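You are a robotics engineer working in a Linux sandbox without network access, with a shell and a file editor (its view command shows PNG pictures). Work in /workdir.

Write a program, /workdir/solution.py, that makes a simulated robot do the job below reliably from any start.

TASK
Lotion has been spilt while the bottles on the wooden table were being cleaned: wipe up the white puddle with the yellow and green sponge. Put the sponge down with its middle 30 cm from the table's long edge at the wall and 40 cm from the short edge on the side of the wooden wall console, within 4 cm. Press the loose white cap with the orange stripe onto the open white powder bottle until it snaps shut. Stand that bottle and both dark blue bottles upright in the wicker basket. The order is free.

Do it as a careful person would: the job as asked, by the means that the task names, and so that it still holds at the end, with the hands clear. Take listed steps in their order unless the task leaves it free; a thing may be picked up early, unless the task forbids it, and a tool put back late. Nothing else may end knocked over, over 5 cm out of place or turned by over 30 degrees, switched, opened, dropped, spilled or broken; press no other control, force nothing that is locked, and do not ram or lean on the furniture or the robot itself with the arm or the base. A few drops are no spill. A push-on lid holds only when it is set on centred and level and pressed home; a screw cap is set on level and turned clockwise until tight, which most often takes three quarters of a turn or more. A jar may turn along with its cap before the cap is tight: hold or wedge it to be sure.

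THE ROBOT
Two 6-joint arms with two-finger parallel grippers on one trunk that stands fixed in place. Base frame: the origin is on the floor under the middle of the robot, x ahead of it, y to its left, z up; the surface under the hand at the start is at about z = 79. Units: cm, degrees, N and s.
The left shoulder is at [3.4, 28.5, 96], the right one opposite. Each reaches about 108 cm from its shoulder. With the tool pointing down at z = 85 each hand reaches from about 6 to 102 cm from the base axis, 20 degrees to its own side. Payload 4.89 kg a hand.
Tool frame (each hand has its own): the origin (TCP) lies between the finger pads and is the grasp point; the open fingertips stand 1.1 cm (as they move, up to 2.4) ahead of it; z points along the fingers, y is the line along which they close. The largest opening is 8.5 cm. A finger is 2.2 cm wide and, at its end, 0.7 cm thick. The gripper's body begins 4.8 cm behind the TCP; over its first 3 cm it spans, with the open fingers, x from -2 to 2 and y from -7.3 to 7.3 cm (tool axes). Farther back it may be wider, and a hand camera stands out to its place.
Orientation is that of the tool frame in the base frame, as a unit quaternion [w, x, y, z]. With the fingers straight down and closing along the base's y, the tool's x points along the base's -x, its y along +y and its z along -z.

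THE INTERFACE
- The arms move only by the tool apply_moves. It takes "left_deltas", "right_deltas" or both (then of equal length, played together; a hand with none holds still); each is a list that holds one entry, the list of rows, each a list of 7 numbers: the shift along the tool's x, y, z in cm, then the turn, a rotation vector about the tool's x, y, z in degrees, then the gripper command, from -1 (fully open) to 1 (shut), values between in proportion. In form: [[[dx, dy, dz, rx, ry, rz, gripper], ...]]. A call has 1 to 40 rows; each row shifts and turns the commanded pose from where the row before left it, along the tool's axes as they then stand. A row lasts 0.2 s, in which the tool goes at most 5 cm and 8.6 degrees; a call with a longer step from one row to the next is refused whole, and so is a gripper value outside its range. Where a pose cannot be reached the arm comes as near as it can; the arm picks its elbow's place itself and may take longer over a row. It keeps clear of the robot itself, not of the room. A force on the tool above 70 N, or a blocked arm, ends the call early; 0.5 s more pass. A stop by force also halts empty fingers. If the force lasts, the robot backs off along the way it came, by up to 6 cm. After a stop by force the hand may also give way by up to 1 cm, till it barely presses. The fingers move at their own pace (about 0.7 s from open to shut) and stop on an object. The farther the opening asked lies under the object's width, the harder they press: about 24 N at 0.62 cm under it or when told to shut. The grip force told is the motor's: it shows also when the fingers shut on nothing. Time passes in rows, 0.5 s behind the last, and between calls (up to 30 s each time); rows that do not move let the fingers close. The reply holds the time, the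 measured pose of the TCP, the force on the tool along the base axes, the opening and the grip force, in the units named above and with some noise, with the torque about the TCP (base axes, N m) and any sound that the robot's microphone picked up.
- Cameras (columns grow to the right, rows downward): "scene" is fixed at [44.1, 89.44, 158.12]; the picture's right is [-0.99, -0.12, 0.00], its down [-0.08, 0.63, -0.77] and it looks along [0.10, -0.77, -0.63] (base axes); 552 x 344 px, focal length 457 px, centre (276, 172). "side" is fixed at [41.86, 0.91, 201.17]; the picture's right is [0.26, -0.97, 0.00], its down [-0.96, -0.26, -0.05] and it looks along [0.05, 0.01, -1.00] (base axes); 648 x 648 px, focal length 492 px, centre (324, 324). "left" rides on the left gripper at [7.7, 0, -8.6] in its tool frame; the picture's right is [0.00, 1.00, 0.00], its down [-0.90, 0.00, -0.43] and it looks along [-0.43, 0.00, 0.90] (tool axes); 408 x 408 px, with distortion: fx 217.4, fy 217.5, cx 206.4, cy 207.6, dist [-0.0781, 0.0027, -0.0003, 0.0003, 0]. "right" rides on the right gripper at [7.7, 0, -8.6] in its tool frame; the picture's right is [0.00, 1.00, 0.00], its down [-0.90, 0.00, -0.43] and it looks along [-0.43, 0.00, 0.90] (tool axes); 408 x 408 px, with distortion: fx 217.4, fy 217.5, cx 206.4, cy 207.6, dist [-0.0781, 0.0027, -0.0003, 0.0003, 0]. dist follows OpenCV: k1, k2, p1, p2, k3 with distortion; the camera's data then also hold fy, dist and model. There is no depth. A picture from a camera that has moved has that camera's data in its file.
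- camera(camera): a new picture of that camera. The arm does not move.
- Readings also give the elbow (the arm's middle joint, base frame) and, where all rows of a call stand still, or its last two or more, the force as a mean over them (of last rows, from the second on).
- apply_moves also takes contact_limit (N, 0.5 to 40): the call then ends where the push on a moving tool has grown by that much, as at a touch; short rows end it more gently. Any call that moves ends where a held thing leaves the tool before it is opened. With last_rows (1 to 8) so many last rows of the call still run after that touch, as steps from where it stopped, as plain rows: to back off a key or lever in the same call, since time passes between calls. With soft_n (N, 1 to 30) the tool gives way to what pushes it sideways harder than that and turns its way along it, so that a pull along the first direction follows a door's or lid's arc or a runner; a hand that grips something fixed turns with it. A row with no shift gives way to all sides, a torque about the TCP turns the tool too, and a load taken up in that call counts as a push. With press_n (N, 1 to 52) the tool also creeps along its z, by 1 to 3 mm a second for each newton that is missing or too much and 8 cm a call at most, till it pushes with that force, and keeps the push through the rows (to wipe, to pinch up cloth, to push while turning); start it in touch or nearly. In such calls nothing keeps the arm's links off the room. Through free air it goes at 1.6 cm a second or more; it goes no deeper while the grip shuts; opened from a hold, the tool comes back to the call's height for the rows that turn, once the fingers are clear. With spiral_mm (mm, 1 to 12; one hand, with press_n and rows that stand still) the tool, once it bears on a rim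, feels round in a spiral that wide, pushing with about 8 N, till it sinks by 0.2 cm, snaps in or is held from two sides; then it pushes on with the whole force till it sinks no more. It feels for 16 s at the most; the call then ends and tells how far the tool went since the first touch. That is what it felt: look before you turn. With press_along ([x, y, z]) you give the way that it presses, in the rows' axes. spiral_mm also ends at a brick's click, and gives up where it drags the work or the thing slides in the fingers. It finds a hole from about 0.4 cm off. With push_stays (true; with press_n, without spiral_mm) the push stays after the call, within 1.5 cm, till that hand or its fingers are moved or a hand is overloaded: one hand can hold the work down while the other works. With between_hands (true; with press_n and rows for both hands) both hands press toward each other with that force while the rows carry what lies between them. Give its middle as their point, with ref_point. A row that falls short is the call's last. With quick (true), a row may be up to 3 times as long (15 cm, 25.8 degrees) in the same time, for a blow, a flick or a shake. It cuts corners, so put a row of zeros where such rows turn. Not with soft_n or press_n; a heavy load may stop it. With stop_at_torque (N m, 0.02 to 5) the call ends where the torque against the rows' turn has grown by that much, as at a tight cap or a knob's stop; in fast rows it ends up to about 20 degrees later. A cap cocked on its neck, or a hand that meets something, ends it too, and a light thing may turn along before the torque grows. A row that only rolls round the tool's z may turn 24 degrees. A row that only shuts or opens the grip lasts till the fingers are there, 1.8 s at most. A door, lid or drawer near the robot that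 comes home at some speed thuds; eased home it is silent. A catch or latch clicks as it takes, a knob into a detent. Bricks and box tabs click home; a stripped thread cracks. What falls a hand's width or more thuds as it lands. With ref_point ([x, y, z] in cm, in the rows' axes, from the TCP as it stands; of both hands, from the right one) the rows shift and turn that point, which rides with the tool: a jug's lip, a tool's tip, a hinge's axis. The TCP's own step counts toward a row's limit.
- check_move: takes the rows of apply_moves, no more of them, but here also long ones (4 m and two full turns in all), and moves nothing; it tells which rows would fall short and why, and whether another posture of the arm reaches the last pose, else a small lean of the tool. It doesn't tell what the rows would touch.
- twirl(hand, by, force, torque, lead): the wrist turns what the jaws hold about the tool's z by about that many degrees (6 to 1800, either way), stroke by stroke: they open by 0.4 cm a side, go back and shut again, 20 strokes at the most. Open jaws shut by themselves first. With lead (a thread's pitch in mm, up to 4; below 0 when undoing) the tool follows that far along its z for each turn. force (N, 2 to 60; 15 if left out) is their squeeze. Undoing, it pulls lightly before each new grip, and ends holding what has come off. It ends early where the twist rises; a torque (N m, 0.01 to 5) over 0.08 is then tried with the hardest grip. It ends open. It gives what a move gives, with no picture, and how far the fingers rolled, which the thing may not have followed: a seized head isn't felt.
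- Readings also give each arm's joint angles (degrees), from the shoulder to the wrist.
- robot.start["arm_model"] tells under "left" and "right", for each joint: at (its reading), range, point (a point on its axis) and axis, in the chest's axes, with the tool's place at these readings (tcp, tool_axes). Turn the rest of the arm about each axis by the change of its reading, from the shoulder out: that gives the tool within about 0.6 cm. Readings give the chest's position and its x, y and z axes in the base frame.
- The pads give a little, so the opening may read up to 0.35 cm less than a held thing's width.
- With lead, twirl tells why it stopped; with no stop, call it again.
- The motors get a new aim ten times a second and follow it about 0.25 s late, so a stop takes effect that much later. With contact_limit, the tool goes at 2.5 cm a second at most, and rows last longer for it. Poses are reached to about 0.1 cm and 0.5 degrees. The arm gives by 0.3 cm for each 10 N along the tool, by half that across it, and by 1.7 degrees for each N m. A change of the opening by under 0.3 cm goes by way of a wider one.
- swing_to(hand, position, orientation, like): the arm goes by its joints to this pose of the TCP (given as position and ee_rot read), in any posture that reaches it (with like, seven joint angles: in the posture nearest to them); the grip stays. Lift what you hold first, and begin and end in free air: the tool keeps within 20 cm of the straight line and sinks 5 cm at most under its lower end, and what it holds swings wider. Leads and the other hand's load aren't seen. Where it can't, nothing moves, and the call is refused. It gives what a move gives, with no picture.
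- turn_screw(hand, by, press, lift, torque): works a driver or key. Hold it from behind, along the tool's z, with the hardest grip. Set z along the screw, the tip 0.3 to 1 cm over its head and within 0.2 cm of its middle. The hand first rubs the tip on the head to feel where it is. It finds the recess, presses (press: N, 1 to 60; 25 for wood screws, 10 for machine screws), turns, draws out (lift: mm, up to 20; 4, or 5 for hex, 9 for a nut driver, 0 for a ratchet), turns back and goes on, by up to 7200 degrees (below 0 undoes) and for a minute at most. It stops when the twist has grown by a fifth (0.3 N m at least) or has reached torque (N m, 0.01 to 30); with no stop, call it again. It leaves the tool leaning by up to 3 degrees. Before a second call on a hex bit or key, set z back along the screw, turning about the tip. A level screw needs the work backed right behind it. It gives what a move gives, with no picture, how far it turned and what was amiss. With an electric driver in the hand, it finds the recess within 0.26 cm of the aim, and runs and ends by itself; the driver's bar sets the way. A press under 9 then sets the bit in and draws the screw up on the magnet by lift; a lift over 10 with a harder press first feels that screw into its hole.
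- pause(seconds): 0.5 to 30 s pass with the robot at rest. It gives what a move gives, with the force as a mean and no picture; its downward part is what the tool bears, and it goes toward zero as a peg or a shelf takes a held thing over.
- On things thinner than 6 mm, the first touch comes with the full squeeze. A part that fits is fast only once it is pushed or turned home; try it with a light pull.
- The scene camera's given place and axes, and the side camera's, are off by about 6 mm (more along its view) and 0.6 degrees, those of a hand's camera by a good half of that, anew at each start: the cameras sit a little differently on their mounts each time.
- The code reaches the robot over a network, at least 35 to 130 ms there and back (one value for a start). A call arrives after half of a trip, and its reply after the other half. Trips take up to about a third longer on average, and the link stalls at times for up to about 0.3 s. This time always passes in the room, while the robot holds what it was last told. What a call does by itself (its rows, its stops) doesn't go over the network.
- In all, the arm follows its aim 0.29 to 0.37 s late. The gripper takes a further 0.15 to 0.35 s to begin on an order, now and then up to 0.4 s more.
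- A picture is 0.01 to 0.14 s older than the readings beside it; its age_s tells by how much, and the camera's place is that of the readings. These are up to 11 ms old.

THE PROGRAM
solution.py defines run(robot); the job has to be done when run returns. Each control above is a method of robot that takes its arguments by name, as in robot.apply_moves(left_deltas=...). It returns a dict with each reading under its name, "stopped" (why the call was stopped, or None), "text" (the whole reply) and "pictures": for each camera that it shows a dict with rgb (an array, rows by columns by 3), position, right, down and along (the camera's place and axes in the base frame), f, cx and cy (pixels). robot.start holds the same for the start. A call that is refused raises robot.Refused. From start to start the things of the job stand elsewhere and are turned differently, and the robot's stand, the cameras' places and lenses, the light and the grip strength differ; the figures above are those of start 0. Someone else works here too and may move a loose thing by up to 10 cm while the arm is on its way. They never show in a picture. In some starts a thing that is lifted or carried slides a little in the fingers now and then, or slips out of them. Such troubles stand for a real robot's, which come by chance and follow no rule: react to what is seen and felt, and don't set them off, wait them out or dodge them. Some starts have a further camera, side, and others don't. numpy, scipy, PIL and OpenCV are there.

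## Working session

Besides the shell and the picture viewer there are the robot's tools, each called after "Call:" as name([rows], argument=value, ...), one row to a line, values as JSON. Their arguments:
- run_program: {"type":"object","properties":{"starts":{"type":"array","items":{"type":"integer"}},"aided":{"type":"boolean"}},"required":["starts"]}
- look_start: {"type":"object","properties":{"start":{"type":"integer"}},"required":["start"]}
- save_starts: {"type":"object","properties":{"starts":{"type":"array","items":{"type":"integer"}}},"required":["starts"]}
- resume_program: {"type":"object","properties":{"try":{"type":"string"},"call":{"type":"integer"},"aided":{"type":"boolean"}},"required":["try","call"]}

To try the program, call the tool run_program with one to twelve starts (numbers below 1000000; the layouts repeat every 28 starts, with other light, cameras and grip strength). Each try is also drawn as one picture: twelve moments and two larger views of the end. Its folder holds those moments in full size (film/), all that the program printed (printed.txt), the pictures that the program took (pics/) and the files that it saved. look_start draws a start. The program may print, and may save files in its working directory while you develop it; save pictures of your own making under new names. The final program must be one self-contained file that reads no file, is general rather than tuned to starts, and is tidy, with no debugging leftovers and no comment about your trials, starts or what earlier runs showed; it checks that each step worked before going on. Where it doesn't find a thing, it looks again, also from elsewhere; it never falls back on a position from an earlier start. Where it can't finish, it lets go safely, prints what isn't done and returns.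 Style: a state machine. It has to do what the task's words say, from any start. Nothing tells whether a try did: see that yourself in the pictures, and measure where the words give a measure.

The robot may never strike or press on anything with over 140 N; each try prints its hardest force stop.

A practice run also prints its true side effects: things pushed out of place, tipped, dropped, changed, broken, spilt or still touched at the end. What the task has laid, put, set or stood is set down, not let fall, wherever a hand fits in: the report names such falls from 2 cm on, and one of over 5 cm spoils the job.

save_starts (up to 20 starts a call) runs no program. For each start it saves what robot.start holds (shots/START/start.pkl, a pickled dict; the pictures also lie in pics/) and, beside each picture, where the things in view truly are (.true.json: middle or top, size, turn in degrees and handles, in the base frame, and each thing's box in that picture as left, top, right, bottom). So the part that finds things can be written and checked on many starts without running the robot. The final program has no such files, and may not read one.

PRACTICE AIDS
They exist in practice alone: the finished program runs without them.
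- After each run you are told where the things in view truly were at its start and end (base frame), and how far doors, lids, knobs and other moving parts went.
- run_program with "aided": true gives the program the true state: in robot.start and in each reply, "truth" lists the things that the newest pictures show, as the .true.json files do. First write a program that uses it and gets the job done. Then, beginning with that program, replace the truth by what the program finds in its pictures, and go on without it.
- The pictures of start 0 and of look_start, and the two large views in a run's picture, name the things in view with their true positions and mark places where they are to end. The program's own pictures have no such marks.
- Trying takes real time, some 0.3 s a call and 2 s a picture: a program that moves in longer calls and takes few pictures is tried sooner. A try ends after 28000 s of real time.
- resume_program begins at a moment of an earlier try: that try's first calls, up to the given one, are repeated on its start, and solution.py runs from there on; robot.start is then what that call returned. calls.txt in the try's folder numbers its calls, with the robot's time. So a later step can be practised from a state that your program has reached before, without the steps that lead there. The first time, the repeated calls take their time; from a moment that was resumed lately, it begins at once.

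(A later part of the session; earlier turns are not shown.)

```bash
cd /workdir/dev; wc -l src/*.py; cat src/10_head.py src/20_shapes.py src/30_arm.py
```

```text
  113 src/10_head.py
  115 src/20_shapes.py
   91 src/30_arm.py
  124 src/40_view.py
   73 src/45_world.py
  292 src/50_fit.py
  314 src/60_plan.py
  127 src/70_body.py
  149 src/75_eyes.py
  315 src/80_job.py
 1713 total
"""Wipe up the lotion, cap the powder bottle and stand three bottles in the basket.

The program keeps a model of the table (World), made by fitting known shapes to camera pictures
(Eyes), plans collision-free moves in that model (Planner), plays them (Body) and works through
the job as a state machine (Job). Units are cm, degrees and N; places are in the base frame.
"""
import functools
import itertools
import re
from collections import Counter, namedtuple

import cv2
import numpy as np
from scipy import ndimage
from scipy.cluster.hierarchy import fcluster, linkage
from scipy.spatial.transform import Rotation

HANDS = ("left", "right")
SIDE = {"left": 1.0, "right": -1.0}
UP = np.array([0.0, 0.0, 1.0])

TABLE_Z = 79.0
TABLE_SIZE = (80.0, 150.0)
TALLEST = 28
FRONT_X = 16.5
BASKET_FLOOR = 0.8
SPILL_STEP = 0.2
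SPONGE_FROM_WALL, SPONGE_FROM_END = 30.0, 40.0


class Trouble(Exception):
    """A step did not go as planned; the state machine looks again and decides anew."""


class Dropped(Trouble):
    """The thing in the hand has left the fingers."""

    def __init__(self, name):
        super().__init__("the %s left the fingers" % name)
        self.name = name


# ------------------------------------------------------------------ geometry

def wrap(angle, period=360.0):
    return (angle + period / 2) % period - period / 2


def heading(vector):
    return np.degrees(np.arctan2(vector[..., 1], vector[..., 0]))


def flat(angle):
    """The level unit vector with this heading."""
    return np.array([np.cos(np.radians(angle)), np.sin(np.radians(angle)), 0.0])


def turn(axis, angle):
    """Rotation matrix about x (0), y (1) or z (2); a stack of them for an array of angles."""
    c, s = np.cos(np.radians(angle)), np.sin(np.radians(angle))
    i, j = (axis + 1) % 3, (axis + 2) % 3
    out = np.zeros(np.shape(c) + (3, 3))
    out[..., axis, axis] = 1
    out[..., i, i], out[..., i, j], out[..., j, i], out[..., j, j] = c, -s, s, c
    return out


def frame(rotation, position):
    out = np.zeros(np.broadcast_shapes(np.shape(rotation)[:-2], np.shape(position)[:-1]) + (4, 4))
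    out[..., :3, :3], out[..., :3, 3], out[..., 3, 3] = rotation, position, 1
    return out


def inverse(pose):
    return frame(pose[:3, :3].T, -pose[:3, :3].T @ pose[:3, 3])


def apply(pose, points):
    """Points of a frame in the base frame; a stack of frames gives a stack of point sets."""
    return points @ np.swapaxes(pose[..., :3, :3], -1, -2) + pose[..., None, :3, 3]


def shifted(pose, shift):
    return frame(pose[:3, :3], pose[:3, 3] + shift)


def rotation_of(vector):
    return cv2.Rodrigues(np.radians(np.asarray(vector, float)))[0]


def gulf(a, b):
    """How far two poses are apart, in cm and degrees."""
    step = inverse(a) @ b
    return np.array([np.linalg.norm(step[:3, 3]), np.degrees(Rotation.from_matrix(step[:3, :3]).magnitude())])


def angle_between(a, b):
    return np.degrees(np.arccos(np.clip(a @ b, -1, 1)))


def tool_pose(position, azimuth, tilt=0.0, roll=0.0):
    """Tool frame with the fingers down, leaning by tilt toward azimuth, the camera behind them."""
    lean = turn(2, azimuth) @ turn(0, roll) @ turn(1, -np.asarray(tilt))
    return frame(lean * [-1, 1, -1], position)


def tool_angles(pose):
    """Azimuth, tilt and roll that tool_pose needs for this orientation."""
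    lean = pose[:3, :3] * [-1, 1, -1]
    return np.degrees([np.arctan2(-lean[0, 1], lean[1, 1]), np.arctan2(lean[2, 0], lean[2, 2]),
                       np.arcsin(np.clip(lean[2, 1], -1, 1))])


# ------------------------------------------------------------------ the things

def ring(z, a, b, power, count=32):
    """A rounded oblong with half-axes a and b at height z."""
    t = (np.arange(count) + 0.5) * 2 * np.pi / count
    c, s = np.cos(t), np.sin(t)
    r = (np.abs(c) ** power + np.abs(s) ** power) ** (-1 / power)
    return np.stack([a * r * c, b * r * s, np.full(count, z)], 1)


class Shape:
    """A solid made of convex parts, each a stack of sections (z, a, b, power), its foot at z = 0."""

    def __init__(self, name, colour, *parts, slack=0.07):
        self.name, self.colour, self.slack = name, colour, slack
        self.parts = [np.vstack([ring(*section) for section in part]) for part in parts]
        self.corners = np.vstack(self.parts)
        self.profile = np.array([section for part in parts for section in part], float)
        self.height = self.profile[-1, 0]
        self.half = np.append(self.profile[:, 1:3].max(0), self.height / 2)
        levels = np.linspace(0, self.height, int(self.height / 1.5) + 2)
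        self.skin = np.vstack([ring(z, *self.section(z), count=16) for z in levels])

    def section(self, z):
        return [np.interp(z, self.profile[:, 0], self.profile[:, k]) for k in (1, 2, 3)]

    def distance(self, points):
        """Roughly the signed distance of points (in the shape's frame) from its surface."""
        x, y, z = np.moveaxis(np.abs(points - [0, 0, self.height / 2]), -1, 0)
        a, b, power = self.section(points[..., 2])
        corner = b * np.minimum(1, (2 / power) ** 0.8)
        u, v = x - a + corner, y - b + corner
        side = np.hypot(np.maximum(u, 0), np.maximum(v, 0)) + np.minimum(np.maximum(u, v), 0) - corner
        end = z - self.height / 2
        return np.hypot(np.maximum(side, 0), np.maximum(end, 0)) + np.minimum(np.maximum(side, end), 0)


SHOULDER = 13.0
CAP_SECTIONS = [(0, 3.5, 2.04, 2.8), (2.9, 3.5, 2.04, 2.8), (3.5, 3.35, 1.92, 2.8), (3.9, 2.9, 1.6, 2.8),
                (4.1, 2.0, 1.0, 2.8)]
POWDER_PARTS = ([(0, 3.3, 1.8, 2.8), (0.5, 3.6, 2.05, 2.8), (3, 3.65, 2.1, 2.8), (10, 3.3, 1.95, 2.8)],
                [(10, 3.3, 1.95, 2.8), (12.7, 3.5, 2.04, 2.8), (SHOULDER, 3.4, 1.95, 2.8)])

CAP = Shape("cap", "white", CAP_SECTIONS)
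POWDER = Shape("powder bottle", "white", *POWDER_PARTS, [(SHOULDER + 0.01, 1.3, 1.3, 2), (14.7, 1.3, 1.3, 2)])
CAPPED = Shape("capped powder bottle", "white", *POWDER_PARTS,
               [(SHOULDER + 0.01 + z, *rest) for z, *rest in CAP_SECTIONS])
BLUE = Shape("blue bottle", "blue",
             [(0, 3.4, 1.85, 2.7), (0.5, 3.75, 2.15, 2.7), (2, 3.85, 2.2, 2.7), (12, 3.85, 2.2, 2.7),
              (13.5, 3.55, 2.18, 2.5), (16, 2.4, 2.05, 2.1)],
             [(16, 2.4, 2.05, 2.1), (17.2, 2.0, 2.0, 2)],
             [(17.2, 2.0, 2.0, 2), (19.4, 2.0, 2.0, 2), (19.6, 1.8, 1.8, 2)])
GREEN = Shape("green bottle", "pale", [(0, 3.3, 1.7, 3), (0.6, 3.65, 1.95, 3), (18.2, 3.65, 1.95, 3),
                                       (18.8, 3.3, 1.7, 3)], slack=0.15)
SPONGE = Shape("sponge", "sponge", [(0, 4.7, 3.2, 9), (3.2, 4.7, 3.2, 9)], slack=0.15)
BASKET = Shape("basket", "wicker", [(0, 15.0, 9.0, 9), (10.3, 17.0, 11.0, 9), (11.0, 16.6, 10.6, 9)],
               slack=0.3)
BASKET_WALL = 1.4

# How a thing can rest: the turn that takes it from upright to that way of lying.
RESTS = {"upright": np.eye(3), "flat": turn(0, 90), "edge": turn(1, 90), "inverted": turn(0, 180)}


def resting(shape, x, y, yaw, rest="upright", ground=TABLE_Z):
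    """Pose of a shape that rests on the ground with its middle over (x, y)."""
    rotation = turn(2, yaw) @ RESTS[rest]
    middle = rotation[:, 2] * shape.half[2]
    return frame(rotation, [x - middle[0], y - middle[1], ground - (shape.corners @ rotation[2]).min()])


class Thing:
    """A shape at a pose."""

    def __init__(self, shape, pose):
        self.shape, self.pose = shape, pose

    @property
    def middle(self):
        return self.pose[:3, 3] + self.pose[:3, 2] * self.shape.half[2]

    @property
    def yaw(self):
        return heading(self.pose[:3, 0])

    @property
    def lean(self):
        return angle_between(self.pose[:3, 2], UP)

    @property
    def upright(self):
        return self.lean < 12

    def parts(self):
        return [apply(self.pose, part) for part in self.shape.parts]

    def local(self, points):
        return (points - self.pose[:3, 3]) @ self.pose[:3, :3]

    def distance(self, points):
        local = self.local(points)
        outer = self.shape.distance(local)
        if self.shape is not BASKET:
            return outer
        at_wall = np.minimum(local, [np.inf, np.inf, BASKET.height - 1])
        a, b, _ = BASKET.section(at_wall[..., 2])
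        inner = np.minimum(np.minimum(a - np.abs(local[..., 0]), b - np.abs(local[..., 1])),
                           (a + b - 2.2 - np.abs(local[..., 0]) - np.abs(local[..., 1])) / np.sqrt(2))
        above = np.maximum(local[..., 2] - BASKET.height, 0)
        return np.maximum(outer, np.hypot(np.maximum(inner - BASKET_WALL, 0), above) - 1e-3)

    def holds(self, point):
        """Whether the point lies within this thing's outline as seen from above."""
        return bool((np.abs(self.local(point)[:2]) < self.shape.half[:2] - 1.5).all())


# ------------------------------------------------------------------ the arms

UPPER_ARM, FOREARM, WRIST_OFFSET, WRIST_LINK, TOOL_LENGTH = 42.5, 39.2, 13.4, 10.0, 24.21
JOINT_LOW = np.array([-160, -85, 12, -58, 14, -168])
JOINT_HIGH = np.array([160, 105, 158, 265, 166, 168])
OPEN = 8.5
CAMERA_IN_TOOL = np.array([7.7, 0.0, -8.6])


def other_hand(hand):
    return HANDS[hand == "left"]


def arm_base(hand):
    return np.array([6.0, 42.0 * SIDE[hand], 96.0])


def solve_arm(hand, poses):
    """Elbow-up inverse kinematics for a stack of tool poses.

    Gives the joint angles, whether they are within reach and range, and the links as
    (start, end, radius). The right arm is the mirror image of the left one.
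    """
    mirror = np.array([1, SIDE[hand], 1])
    x, z = poses[:, :3, 0] * mirror, poses[:, :3, 2] * mirror
    wrist = (poses[:, :3, 3] - arm_base(hand)) * mirror - TOOL_LENGTH * z
    radius = np.hypot(wrist[:, 0], wrist[:, 1])
    swing = np.arctan2(wrist[:, 1], wrist[:, 0]) + np.arcsin(np.minimum(WRIST_OFFSET / radius, 1))
    out = np.stack([np.cos(swing), np.sin(swing), 0 * swing], 1)
    across = np.cross(UP, out)
    link = np.cross(z, across)
    link /= np.linalg.norm(link, axis=1, keepdims=True) + 1e-9
    end = wrist - WRIST_LINK * link
    reach = (end * out).sum(1)
    bend = np.arccos(np.clip((reach ** 2 + end[:, 2] ** 2 - UPPER_ARM ** 2 - FOREARM ** 2)
                             / (2 * UPPER_ARM * FOREARM), -1, 1))
    lift = np.arctan2(reach, end[:, 2]) - np.arctan2(FOREARM * np.sin(bend), UPPER_ARM + FOREARM * np.cos(bend))
    pitch = np.arctan2(-link[:, 2], (link * out).sum(1))
    joints = np.degrees(np.stack([-swing, lift, bend, lift + bend - pitch,
                                  np.arccos(np.clip(-(across * z).sum(1), -1, 1)),
                                  np.arctan2((np.cross(link, x) * z).sum(1), -(link * x).sum(1))], 1))
    good = ((joints > JOINT_LOW) & (joints < JOINT_HIGH)).all(1) & (radius > 19)
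    elbow = UPPER_ARM * (out * np.sin(lift)[:, None] + UP * np.cos(lift)[:, None])
    links = [(-4 * across, -19 * across, 6.2), (-13.8 * across, elbow - 13.8 * across, 5.8),
             (elbow - 15 * across, elbow, 6.2), (elbow - 0.7 * across, end + 12.7 * across, 4.6),
             (end + 15 * across, end, 4.8), (end - 2.5 * link, wrist, 4.6), (wrist - 2.5 * z, wrist + 11 * z, 4.4)]
    return joints, good, [(a * mirror + arm_base(hand), b * mirror + arm_base(hand), r) for a, b, r in links]


def link_balls(links):
    """Centres (pose, ball, 3) and radii of balls that fill the links."""
    counts = (3, 10, 3, 10, 4, 4, 4)
    centres = [a[:, None] + (b - a)[:, None] * np.linspace(0, 1, n)[:, None] for (a, b, _), n in zip(links, counts)]
    return np.concatenate(centres, 1), np.repeat([r for _, _, r in links], counts)


def finger_reach(gap):
    """How far the fingertips stand ahead of the TCP at this opening."""
    return np.interp(gap, [0, 2, 4, 6.4, OPEN], [2.4, 2.35, 2.15, 1.7, 1.1])


def gripper_blocks(gap):
    """The gripper as blocks in the tool frame, each given by two cross-sections (x0, x1, y0, y1, z)."""
    g, tip = gap / 2, finger_reach(gap)
    knuckle = 5.9 + 0.16 * gap
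    finger = [((-1.1, 1.1, g, g + 0.8, tip), (-1.1, 1.1, g, g + 1.25, tip - 3.8)),
              ((-1.4, 1.4, g + 0.2, g + 2.3, tip - 3.8), (-1.9, 1.9, g - 0.2, g + 3.0, tip - 5.0)),
              ((-1.9, 1.9, g - 0.2, g + 3.0, tip - 5.0), (-1.9, 1.9, 1.0, knuckle, -8.3))]
    other = [tuple((x0, x1, -y1, -y0, z) for x0, x1, y0, y1, z in block) for block in finger]
    body = [((-1.8, 1.8, -1.8, 1.8, -5.8), (-2, 2, -4.2, 4.2, -7.5)),
            ((-2, 2, -4.2, 4.2, -7.5), (-3.6, 3.6, -3.8, 3.8, -9.6)),
            ((-3.6, 3.6, -3.8, 3.8, -9.6), (-3.6, 3.6, -3.6, 3.6, -14.2)),
            ((-5.8, -3.2, -2.2, 2.2, -7.6), (-5.8, -3.2, -2.2, 2.2, -12.5)),
            ((5.9, 9.2, -1.7, 1.7, -7.7), (4.0, 10.2, -1.7, 1.7, -12.3))]
    return finger + other + body


def block_points(block, counts=(2, 2, 2)):
    """A grid of points on the faces of a block."""
    u, v, w = (g.ravel() for g in np.meshgrid(*(np.linspace(0, 1, n) for n in counts)))
    x0, x1, y0, y1, z = (np.outer(block[0], 1 - w) + np.outer(block[1], w))
    points = np.stack([x0 + (x1 - x0) * u, y0 + (y1 - y0) * v, z], 1)
    return points[(u % 1 == 0) | (v % 1 == 0) | (w % 1 == 0)]


@functools.lru_cache(maxsize=None)
def gripper_points(gap):
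    counts = [(3, 2, 4), (3, 3, 2), (3, 3, 3)] * 2 + [(3, 4, 3), (4, 4, 2), (4, 4, 3), (2, 3, 3), (3, 3, 3)]
    return np.vstack([block_points(block, n) for block, n in zip(gripper_blocks(gap), counts)])
```

```bash
cd /workdir/dev; cat src/40_view.py src/45_world.py src/50_fit.py
```

```text
# ------------------------------------------------------------------ pictures

UNSEEN, WOOD, WHITE, NAVY, LEAF, YELLOW, PALE, WICKER, OTHER = range(9)
COLOURS = {"white": [WHITE], "blue": [NAVY], "pale": [WHITE, PALE], "sponge": [LEAF, YELLOW], "wicker": [WICKER]}


def grown(mask, pixels):
    """A mask made wider (or narrower, below 0) by that many pixels."""
    if pixels:
        disc = cv2.getStructuringElement(cv2.MORPH_ELLIPSE, (2 * abs(pixels) + 1,) * 2)
        mask = (cv2.dilate if pixels > 0 else cv2.erode)(mask.astype(np.uint8), disc)
    return mask > 0


def sort_colours(rgb):
    """The colour class of each pixel, and its brightness as against the wood in the same picture."""
    red, green, blue = np.moveaxis(cv2.GaussianBlur(rgb.astype(np.float32), (0, 0), 0.8) + 4, -1, 0)
    warm, yellow = np.log(red / green), np.log(green / blue)
    wood = (yellow > 0.64) & (warm > 0.24) & (warm < 0.7)
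    light = green / (np.median(green[wood]) if wood.sum() > 500 else 85)
    grain = cv2.blur(np.abs(np.log(green / cv2.blur(green, (7, 7)))), (7, 7))
    wood |= (yellow > 0.4) & (warm > 0.29) & (warm < 0.6) & (grain < 0.03) & (light > 0.5)
    wicker = (warm > 0.08) & (warm < 0.4) & (yellow > 0.16) & (yellow < 0.64) & (light < 1.7)
    navy = (yellow < -0.28) & (warm > -0.4) & (warm < 0.3) & (light > 0.12)
    classes = [(WOOD, wood),
               (NAVY, grown(grown(navy, 2), -2)),
               (WHITE, (np.abs(warm) < 0.19) & (np.abs(yellow - 0.04) < 0.2) & (light > 0.8)),
               (LEAF, (warm < -0.25) & (yellow > 0.05)),
               (YELLOW, (warm < 0.24) & (yellow > 0.55)),
               (PALE, (warm < 0.02) & (yellow > 0.2) & (light > 0.8)),
               (WICKER, cv2.blur(wicker.astype(np.float32), (5, 5)) > 0.5)]
    return np.select([mask for _, mask in classes], [label for label, _ in classes], OTHER).astype(np.uint8), light


class View:
    """One picture as a pinhole camera sees it, with the robot itself masked out."""

    def __init__(self, name, picture, mount, tools, gaps, carried=()):
        self.name, self.mount, self.by_hand = name, mount, name in HANDS
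        self.given = frame(np.array([picture[k] for k in ("right", "down", "along")], float).T, picture["position"])
        self.pose = self.given @ frame(rotation_of(mount[3:]), mount[:3])
        self.focal = float(picture["f"])
        self.centre = np.array([picture["cx"], picture["cy"]], float) - 0.5
        rgb = np.ascontiguousarray(picture["rgb"][..., :3])
        inside = np.ones(rgb.shape[:2], np.uint8)
        if picture.get("dist") is not None:
            border = 20
            lens = np.array([[self.focal, 0, self.centre[0]], [0, picture.get("fy", self.focal), self.centre[1]],
                             [0, 0, 1]])
            self.centre += border
            ideal = np.array([[self.focal, 0, self.centre[0]], [0, self.focal, self.centre[1]], [0, 0, 1]])
            size = (rgb.shape[1] + 2 * border, rgb.shape[0] + 2 * border)
            maps = cv2.initUndistortRectifyMap(lens, np.array(picture["dist"], float), None, ideal, size, cv2.CV_32F)
            rgb = cv2.remap(rgb, *maps, cv2.INTER_CUBIC, borderMode=cv2.BORDER_REPLICATE)
            inside = cv2.remap(inside, *maps, cv2.INTER_NEAREST)
        self.rgb, self.size = rgb, rgb.shape[:2]
        self.colours, self.light = sort_colours(rgb)
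        self.colours[(inside == 0) | self.robot_mask(tools, gaps)] = UNSEEN
        self.carried = self.silhouette([part for thing in carried for part in thing.parts()], 5)
        self.masks = {}

    def remount(self):
        self.pose = self.given @ frame(rotation_of(self.mount[3:]), self.mount[:3])

    def project(self, points):
        """Pixel places and depths of points."""
        local = (points - self.pose[:3, 3]) @ self.pose[:3, :3]
        depth = np.maximum(local[..., 2], 0.5)
        return local[..., :2] * (self.focal / depth)[..., None] + self.centre, local[..., 2]

    def lookup(self, image, points):
        """What an image of this view holds where the points appear; 0 outside of it."""
        pixels, depth = self.project(points)
        return self.at(image, pixels) * (depth > 1)

    def at(self, image, pixels):
        column, row = np.moveaxis(np.rint(np.clip(pixels, -1, 5000)).astype(np.intp), -1, 0)
        inside = (column >= 0) & (column < self.size[1]) & (row >= 0) & (row < self.size[0])
        return image[row * inside, column * inside] * inside

    def silhouette(self, parts, grow=0):
        """Mask of the convex hulls of these sets of points."""
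        mask = np.zeros(self.size, np.uint8)
        for part in parts:
            pixels, depth = self.project(part)
            if depth.max() > 1:
                hull = cv2.convexHull(np.rint(np.clip(pixels[depth > 1], -4000, 4000) * 16).astype(np.int32))
                cv2.fillConvexPoly(mask, hull, 1, shift=4)
        return grown(mask, grow)

    def robot_mask(self, tools, gaps):
        mask = np.zeros(self.size, bool)
        for hand, tool in tools.items():
            blocks = [apply(tool, block_points(block)) for block in gripper_blocks(gaps[hand])]
            if hand == self.name:
                dark = (self.colours == OTHER) | (self.light < 0.45) & (self.colours != NAVY)
                near = self.silhouette(blocks[:8], 14)
                near[-90:] = True
                mask |= self.silhouette(blocks[:8], 1) | grown(near & grown(grown(dark, -1), 1), 2)
                continue
            arm = self.silhouette(blocks, 6).astype(np.uint8)
            centres, radii = link_balls(solve_arm(hand, tool[None])[2])
            arm |= (np.linalg.norm(centres[0] - self.pose[:3, 3], axis=1) < 2.2 * radii).any()
            for pixel, depth, radius in zip(*self.project(centres[0]), radii + 1.8):
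                if depth > 1.5 * radius and np.abs(pixel).max() < 3000:
                    slant = np.sqrt(1 + ((pixel - self.centre) ** 2).sum() / self.focal ** 2)
                    cv2.circle(arm, tuple(map(int, pixel)), int(self.focal * radius * slant / depth), 1, -1)
            mask |= (arm > 0) & ((self.colours != WOOD) | (self.light < 0.5))
        return mask

    def match(self, colour, table, held=False):
        """1 where the picture has this colour, -1 where it has another and 0 where it cannot tell.

        Beyond the table, white things cannot be told from the wall.
        """
        if (colour, held) not in self.masks:
            own = np.isin(self.colours, COLOURS[colour])
            known = (self.colours != UNSEEN) & (held | ~self.carried)
            if WHITE in COLOURS[colour]:
                known &= self.silhouette([table.outline(-1.0)]) | ~(own | (self.colours == OTHER))
            self.masks[colour, held] = (np.where(own, 1, -1) * known).astype(np.int8)
        return self.masks[colour, held]


# ------------------------------------------------------------------ the model of the table

class Table:
    """The table top: its middle, with x toward the wall and y away from the console."""

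    def __init__(self, pose):
        self.pose, self.half = pose, np.array(TABLE_SIZE) / 2

    def local(self, points):
        return (points - self.pose[:3, 3]) @ self.pose[:3, :3]

    def outline(self, margin=0.0):
        """Points round the edge of the top."""
        t = np.linspace(-1, 1, 12)
        edge = np.vstack([np.stack([t, 0 * t + side], 1)[:, ::order] for side in (-1, 1) for order in (-1, 1)])
        return apply(self.pose, np.append(edge * (self.half + margin), 0 * edge[:, :1], 1))

    def inset(self, points):
        """How far the points lie inside the edge."""
        return (self.half - np.abs(self.local(points)[..., :2])).min(-1)

    def distance(self, points):
        """Distance of points from the table and from the wall behind it."""
        local = self.local(points)
        return np.minimum(np.maximum(local[..., 2], -self.inset(points)), self.half[0] + 0.8 - local[..., 0])

    @property
    def sponge_goal(self):
        return apply(self.pose, np.array([[self.half[0] - SPONGE_FROM_WALL, SPONGE_FROM_END - self.half[1], 0]]))[0]


def level_grid(low, high, step, heights=(TABLE_Z,)):
    """Points (height, x, y, 3) of a level grid."""
    z, x, y = np.meshgrid(heights, np.arange(low[0], high[0], step), np.arange(low[1], high[1], step), indexing="ij")
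    return np.stack([x, y, z], -1).astype(np.float32)


class World:
    """What the robot knows: the table, the things it has a shape for, and the room taken by all else."""

    def __init__(self):
        self.fixed_cameras = []
        self.table = None
        self.things = {}
        self.spill = np.zeros((0, 3))
        self.clutter = None
        self.clutter_origin = None

    def others(self, *names):
        return [thing for name, thing in self.things.items() if name not in names]

    def in_basket(self, thing):
        return thing.shape is not BASKET and "basket" in self.things and self.things["basket"].holds(thing.middle)

    def ground(self, point):
        basket = self.things.get("basket")
        return TABLE_Z + (BASKET_FLOOR if basket is not None and basket.holds(point) else 0.0)

    def clutter_distance(self, points):
        cells = np.rint(points - self.clutter_origin).astype(np.intp)
        inside = np.clip(cells, 0, np.array(self.clutter.shape) - 1)
        return self.clutter[inside[..., 0], inside[..., 1], inside[..., 2]] + np.abs(cells - inside).max(-1)

    def distance(self, points, skip=(), enough=8.0):
        """Distance of points from everything but the table and the named things, cut off at enough."""
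        out = np.minimum(self.clutter_distance(points), enough)
        for thing in self.others(*skip):
            near = ((points - thing.middle) ** 2).sum(-1) < (np.linalg.norm(thing.shape.half) + enough) ** 2
            if near.any():
                out[near] = np.minimum(out[near], thing.distance(points[near]))
        return out


# ------------------------------------------------------------------ finding things in pictures

Edges = namedtuple("Edges", "points normals offsets found sigma")
Rating = namedtuple("Rating", "share count")
BLUR = 1.5
FIT_ROUNDS = ((2.2, 4), (1.8, 3), (1.2, 2), (0.8, 1.5), (0.6, 1), (0.6, 1))
ON_GROUND = np.array([3.0, 3.0, 0, 0, 0, 25.0])
IN_HAND = np.array([1.0, 0.2, 1.0, 1.0, 7.0, 8.0])
HAND_MOUNT_ERROR = np.array([0.33, 0.33, 0.45, 0.35, 0.35, 0.35])
FIXED_MOUNT_ERROR = np.array([0.6, 0.6, 1.2, 0.6, 0.6, 0.6])


def outline(view, thing):
    """Points on the thing's outline in this view: their places, pixels and outward normals."""
    parts, samples = thing.parts(), []
    for part in parts:
        pixels, depth = view.project(part)
        if depth.min() < 2:
            continue
        hull = cv2.convexHull(pixels.astype(np.float32), returnPoints=False)[:, 0]
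        hull = np.append(hull, hull[0])
        sides = np.diff(pixels[hull], axis=0)
        lengths = np.linalg.norm(sides, axis=1) + 1e-9
        ends = np.cumsum(lengths)
        along = np.arange(1.0, ends[-1], np.clip(ends[-1] / 70, 3.0, 10.0))
        side = np.searchsorted(ends, along)
        share = (1 - (ends[side] - along) / lengths[side])[:, None]
        near, far = (1 - share) / depth[hull[side], None], share / depth[hull[side + 1], None]
        samples.append(np.hstack([(near * part[hull[side]] + far * part[hull[side + 1]]) / (near + far),
                                  pixels[hull[side]] + share * sides[side],
                                  sides[side, ::-1] * [1, -1] / lengths[side, None]]))
    samples = np.vstack(samples + [np.zeros((0, 7))])
    keep = view.at(view.colours, samples[:, 3:5]) != UNSEEN
    if len(parts) > 1 and keep.any():
        keep &= ~view.at(view.silhouette(parts), samples[:, 3:5] + 2.0 * samples[:, 5:])
    return samples[keep, :3], samples[keep, 3:5], samples[keep, 5:]


def hidden(view, points, others):
    """Which points lie behind one of these things."""
    rays = view.pose[:3, 3] - points
    rays /= np.linalg.norm(rays, axis=1, keepdims=True)
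    out = np.zeros(len(points), bool)
    for thing in others:
        to_middle = thing.middle - points
        ahead = np.maximum((to_middle * rays).sum(1), 0)
        close = np.linalg.norm(to_middle - ahead[:, None] * rays, axis=1) < np.linalg.norm(thing.shape.half) + 1
        if close.any():
            steps = points[close, None] + rays[close, None] * np.arange(1.5, 36, 1.2)[:, None]
            out[close] |= thing.distance(steps).min(1) < 0.6
    return out


def edges(view, thing, world, others, reach, held=False):
    """How far out (in pixels) the edge of the thing's colour lies from each point of its outline."""
    points, pixels, normals = outline(view, thing)
    match = view.match(thing.shape.colour, world.table, held)
    keep = (view.at(match, pixels + 2.5 * normals) != 0) & (view.at(match, pixels - 2.5 * normals) != 0)
    keep[keep] = ~hidden(view, points[keep], others)
    if not keep.any():
        return None
    points, pixels, normals = points[keep], pixels[keep], normals[keep]
    scale = view.focal / view.project(points)[1]
    span = int(np.clip(reach * np.median(scale), 3, 26))
    t = np.arange(-span - 2.5, span + 3)
    profile = view.at(match, pixels[:, None] + normals[:, None] * t[:, None])
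    window = np.lib.stride_tricks.sliding_window_view(profile, 6, axis=1)
    step = window @ np.array([1, 1, 1, -1, -1, -1]) * (window != 0).all(2)
    best = np.argmax(step - np.abs(np.arange(-span, span + 1)) * (1.5 / span), 1)
    found, offsets = step[np.arange(len(best)), best] >= 4, (best - span).astype(float)

    t = np.arange(-3, 3.1, 0.5)
    across = (pixels[:, None] + normals[:, None] * (offsets[:, None] + t)[..., None]).astype(np.float32)
    slope = np.linalg.norm(np.diff(cv2.remap(view.rgb, across, None, cv2.INTER_LINEAR).astype(float), axis=1), axis=2)
    weight = np.maximum(slope - 0.4 * slope.max(1, keepdims=True), 1e-6)
    offsets += weight @ (t[1:] - 0.25) / weight.sum(1)
    return Edges(points, normals, offsets, found, np.hypot(0.6, thing.shape.slack * scale))


def slopes(view, thing, seen):
    """How the outline moves with a twist of the thing about its middle and with one of the camera."""
    rotation = view.pose[:3, :3]
    local = (seen.points - view.pose[:3, 3]) @ rotation
    push = np.append(seen.normals, -(seen.normals * local[:, :2]).sum(1, keepdims=True) / local[:, 2:], 1)
    push *= view.focal / local[:, 2:]
    turned = push @ rotation.T
    return (np.hstack([turned, np.radians(np.cross(seen.points - thing.middle, turned))]),
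            -np.hstack([push, np.radians(np.cross(local, push))]))


def weights(seen, looseness):
    """Robust weights; neighbours on an outline err alike, so a view counts as a few points only."""
    sigma = seen.sigma * looseness
    return seen.found / (sigma ** 2 * (1 + (seen.offsets / (2 * sigma)) ** 2) ** 2) * min(1.0, 20 / len(sigma))


def twisted(thing, twist):
    rotation = rotation_of(twist[3:])
    middle = thing.middle
    return Thing(thing.shape, frame(rotation, middle + twist[:3] - rotation @ middle) @ thing.pose)


def fit(thing, views, world, others, spread=ON_GROUND, axes=np.eye(3), held=False):
    """Move the thing, within the spread given along and about the axes, till it fits the pictures.

    Each picture may also show the thing a little fatter or thinner, as blur does.
    """
    basis = np.kron(np.eye(2), axes) * spread
    total = np.zeros(6)
    for reach, looseness in FIT_ROUNDS:
        matrix, vector, useful = np.eye(6 + len(views)), np.append(-total, np.zeros(len(views))), []
        for k, view in enumerate(views):
            seen = edges(view, thing, world, others, reach, held)
            if seen is not None:
                rows = np.zeros((len(seen.found), len(vector)))
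                rows[:, :6], rows[:, 6 + k] = slopes(view, thing, seen)[0] @ basis, BLUR
                weighted = rows.T * weights(seen, looseness * (1 if view.by_hand else 1.5))
                matrix, vector = matrix + weighted @ rows, vector + weighted @ seen.offsets
                useful.append(view)
        step = np.linalg.solve(matrix, vector)[:6]
        thing, total, views = twisted(thing, basis @ step), total + step, useful
    return thing


def rate(thing, views, world, others, held=False):
    """The share of the thing's visible outline that the pictures bear out, and how much is visible."""
    good = count = 0
    for view in views:
        seen = edges(view, thing, world, others, 0.8, held)
        if seen is not None:
            offsets = seen.offsets - np.clip(np.median(seen.offsets * seen.found), -BLUR / 2, BLUR / 2)
            good += (seen.found & (np.abs(offsets) < seen.sigma * (2.5 if view.by_hand else 3.5))).sum()
            count += len(seen.found)
    return Rating(good / (count + 5), count)


def missing(thing, views, world, others, held=False):
    """Whether the pictures show mostly other colours where the thing should be."""
    core = thing.middle + 0.6 * (apply(thing.pose, thing.shape.skin[::3]) - thing.middle)
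    votes = np.concatenate([view.lookup(view.match(thing.shape.colour, world.table, held), core)
                            * ~hidden(view, core, others) for view in views])
    return (votes < 0).sum() > (votes > 0).sum() + 0.15 * len(core)


def calibrate(sightings, mounts, world):
    """Fit the cameras' mounts and the things together; sightings are (name, views) of things at rest."""
    cameras = list(mounts)
    size = 6 * len(cameras) + 4 * len(sightings)
    for reach, looseness in FIT_ROUNDS:
        matrix, vector = np.eye(size) * 1e-2, np.zeros(size)
        for k, camera in enumerate(cameras):
            block, error = slice(6 * k, 6 * k + 6), HAND_MOUNT_ERROR if camera in HANDS else FIXED_MOUNT_ERROR
            matrix[block, block], vector[block] = np.diag(error ** -2), -mounts[camera] / error ** 2
        for k, (name, views) in enumerate(sightings):
            thing, first = world.things[name], 6 * len(cameras) + 4 * k
            for view in views:
                seen = edges(view, thing, world, world.others(name), reach * (1 if view.by_hand else 1.8))
                if seen is not None:
                    by_thing, by_camera = slopes(view, thing, seen)
                    rows = np.zeros((len(by_thing), size))
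                    rows[:, 6 * cameras.index(view.name) + np.arange(6)] = by_camera
                    rows[:, first:first + 3], rows[:, first + 3] = by_thing[:, [0, 1, 5]], 1
                    weighted = rows.T * weights(seen, looseness)
                    matrix, vector = matrix + weighted @ rows, vector + weighted @ seen.offsets
        step = np.linalg.solve(matrix, vector)
        for k, camera in enumerate(cameras):
            mounts[camera] += step[6 * k:6 * k + 6]
        for (name, views), (x, y, yaw, _) in zip(sightings, step[6 * len(cameras):].reshape(-1, 4)):
            world.things[name] = twisted(world.things[name], np.array([x, y, 0, 0, 0, yaw]))
            for view in views:
                view.remount()


def search(shape, views, world, others, rests=("upright",), near=None):
    """The best-fitting pose of a shape on the table, with its rating; anywhere, or near a point."""
    corners = world.table.outline()
    low, high = corners.min(0) - 3, corners.max(0) + 3
    if near is not None:
        low, high = np.maximum(low, near[0] - near[1]), np.minimum(high, near[0] + near[1])
    models = [Thing(shape, resting(shape, 0, 0, 0, rest)) for rest in rests]
    top = max(apply(model.pose, shape.corners)[:, 2].max() for model in models)
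    grid = level_grid(low, high, 1.0, np.arange(TABLE_Z + 1, top + 2.5, 2.0))
    votes, voters = np.zeros(grid.shape[:3], np.float32), np.ones(grid.shape[:3], np.float32)
    for view in views:
        match = view.match(shape.colour, world.table)
        taken = view.silhouette([part for thing in others if thing.shape is not BASKET for part in thing.parts()], 2)
        vote = view.lookup(np.where(view.colours == WOOD, -1.0, np.where(match > 0, 1, 0.4 * match) * ~taken), grid)
        votes += vote
        voters += vote != 0
    evidence, guesses = votes / voters, []
    size = int(np.linalg.norm(shape.half)) + 3
    kernel_grid = level_grid((-size, -size), (size + 1, size + 1), 1.0, grid[:, 0, 0, 2])
    for rest in rests:
        for yaw in range(0, 180 if rest in ("upright", "inverted") else 360, 15):
            distance = shape.distance(Thing(shape, resting(shape, 0, 0, yaw, rest)).local(kernel_grid))
            inside, shell = distance < 0, (distance > 1) & (distance < 2.6)
            score = sum(cv2.filter2D(layer, -1, (core / inside.sum()).astype(np.float32))
                        - cv2.filter2D(np.maximum(layer, 0), -1, (rim / shell.sum()).astype(np.float32))
                        for layer, core, rim in zip(evidence, inside, shell))
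            for i, j in np.argwhere((score == ndimage.maximum_filter(score, 7)) & (score > 0.08)):
                guesses.append((score[i, j], grid[0, i, j], yaw, rest))
    best, tried = (None, Rating(0.0, 0)), []
    for _, point, yaw, rest in sorted(guesses, key=lambda guess: -guess[0]):
        if len(tried) >= 4 + 2 * len(rests) or best[1].share > 0.85:
            break
        if any(rest == r and np.linalg.norm(point - p) < 4 and abs(wrap(yaw - y, 180)) < 50 for p, y, r in tried):
            continue
        tried.append((point, yaw, rest))
        ground = TABLE_Z if shape is BASKET else world.ground(point)
        thing = fit(Thing(shape, resting(shape, *point[:2], yaw, rest, ground)), views, world, others)
        if all(other.distance(thing.middle[None])[0] > 0.5 for other in others if other.shape is not BASKET):
            best = max(best, (thing, rate(thing, views, world, others)), key=lambda pair: pair[1].share)
    return best


def find_traces(view, world, middle, radius):
    """On a grid round the middle: where the wood is paler than nearby, what is in view, and the grid itself."""
    grid = level_grid(middle - radius - 4, middle + radius + 4, SPILL_STEP)[0]
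    picture = cv2.remap(cv2.GaussianBlur(view.rgb, (0, 0), 0.7), view.project(grid)[0].astype(np.float32), None,
                        cv2.INTER_LINEAR)
    gain = np.log((picture + 4.0) / (cv2.medianBlur(picture, 61) + 4.0))
    covered = view.carried | view.silhouette([part for thing in world.others() for part in thing.parts()], 5)
    clear = view.lookup(grown((view.colours != UNSEEN) & ~covered, -3), grid)
    clear &= (np.linalg.norm(grid - middle, axis=-1) < radius) & (world.table.inset(grid) > 1.5)
    for rise in np.linspace(0, 0.25, 8):
        clear &= world.clutter_distance(grid + rise * (view.pose[:3, 3] - grid) + 0.6 * UP) > 1
    pale = (gain[..., 2] > 0.3) & (gain[..., 2] - gain[..., 0] > 0.22) & (gain[..., 1] > -0.05) & clear
    return grown(grown(pale, -1), 1), clear, grid.astype(float)


def find_table(views):
    """The table, from the wood that the hand cameras see at its height; None if too little is seen."""
    step = 0.5
    grid = level_grid((0, -110), (140, 130), step)[0]
    labels = np.array([view.lookup(view.colours, grid) for view in views if view.by_hand])
    wood = (labels == WOOD).sum(0)
    regions, count = ndimage.label(grown(grown(2 * wood > np.maximum((labels != UNSEEN).sum(0), 1), -3), 3))
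    if not count:
        return None
    top = grid[regions == 1 + np.argmax(np.bincount(regions.ravel())[1:])]
    rotation = turn(2, wrap(cv2.minAreaRect(np.ascontiguousarray(top[:, :2]))[2], 90))
    local = top @ rotation
    far, right = np.percentile(local[:, 0], 99.8) + step / 2, np.percentile(local[:, 1], 0.2) - step / 2
    if abs(far - local[:, 0].min() - TABLE_SIZE[0]) > 4 or local[:, 1].max() - right < 0.75 * TABLE_SIZE[1]:
        return None
    return Table(frame(rotation, rotation @ [far - TABLE_SIZE[0] / 2, right + TABLE_SIZE[1] / 2, TABLE_Z]))


def map_clutter(views, world):
    """Note the room taken by things without a shape: where the cameras do not see through to the wood."""
    corners = world.table.outline()
    grid = level_grid(corners.min(0) - 6, corners.max(0) + 6, 1.0, TABLE_Z + np.arange(TALLEST + 6))
    through, seen = np.zeros((2,) + grid.shape[:3], np.uint8)
    for view in views:
        in_sight = (view.colours != UNSEEN) & ~view.silhouette([p for thing in world.others() for p in thing.parts()], 2)
        seen += view.lookup(in_sight, grid)
        through[0] += view.lookup(in_sight & (view.colours == WOOD), grid[0])
        through[1:] += view.lookup(in_sight & grown(np.isin(view.colours, (WOOD, LEAF)), -1), grid[1:])
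    blocked = (through == 0) | (grid[..., 2] < TABLE_Z + 5) & (2 * through < seen)
    foot = blocked[0] & (seen[0] >= 2) & (world.table.inset(grid[0]) > 1.5)
    for thing in world.things.values():
        foot &= thing.shape.distance(thing.local(grid[0] * [1, 1, 0] + thing.middle * UP)) > 2.5
    for drop in world.spill[::4]:
        foot &= np.linalg.norm(grid[0] - drop, axis=-1) > 2
    solid = np.logical_and.accumulate(blocked) & grown(grown(foot, -1), 1)
    solid[TALLEST:] = False
    world.clutter = (ndimage.distance_transform_edt(~solid) - 0.7).transpose(1, 2, 0).astype(np.float32)
    world.clutter_origin = grid[0, 0, 0].astype(float)


def find_puddle(views, world):
    """Points of the largest patch that lies flat and white on the open wood."""
    corners = world.table.outline()
    grid = level_grid(corners.min(0), corners.max(0), 2 * SPILL_STEP)[0]
    labels = np.array([view.lookup(view.colours, grid) for view in views])
    white = (labels == WHITE).sum(0)
    covered = (white >= 2) & (3 * white > (labels != UNSEEN).sum(0)) & (3 * (labels == WOOD).sum(0) < white)
    covered &= world.table.inset(grid) > 2
    regions, count = ndimage.label(covered)
    bare = 2 * (labels == WOOD).sum(0) > (labels != UNSEEN).sum(0)
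    best = np.zeros((0, 3))
    for region in (regions == k for k in range(1, count + 1)):
        points = grid[region].astype(float)
        if len(points) <= len(best) or bare[grown(region, 6) & ~grown(region, 3)].mean() < 0.6:
            continue
        raised = np.concatenate([view.lookup(view.colours, points + 3.5 * UP) for view in views])
        apart = all(thing.distance(points + UP).min() > 0.5 for thing in world.things.values())
        if apart and (raised == WOOD).sum() > 0.15 * (raised != UNSEEN).sum():
            best = points
    return (best[:, None] + SPILL_STEP * np.array([[-1, -1, 0], [-1, 1, 0], [1, -1, 0], [1, 1, 0]]) / 2).reshape(-1, 3)
```

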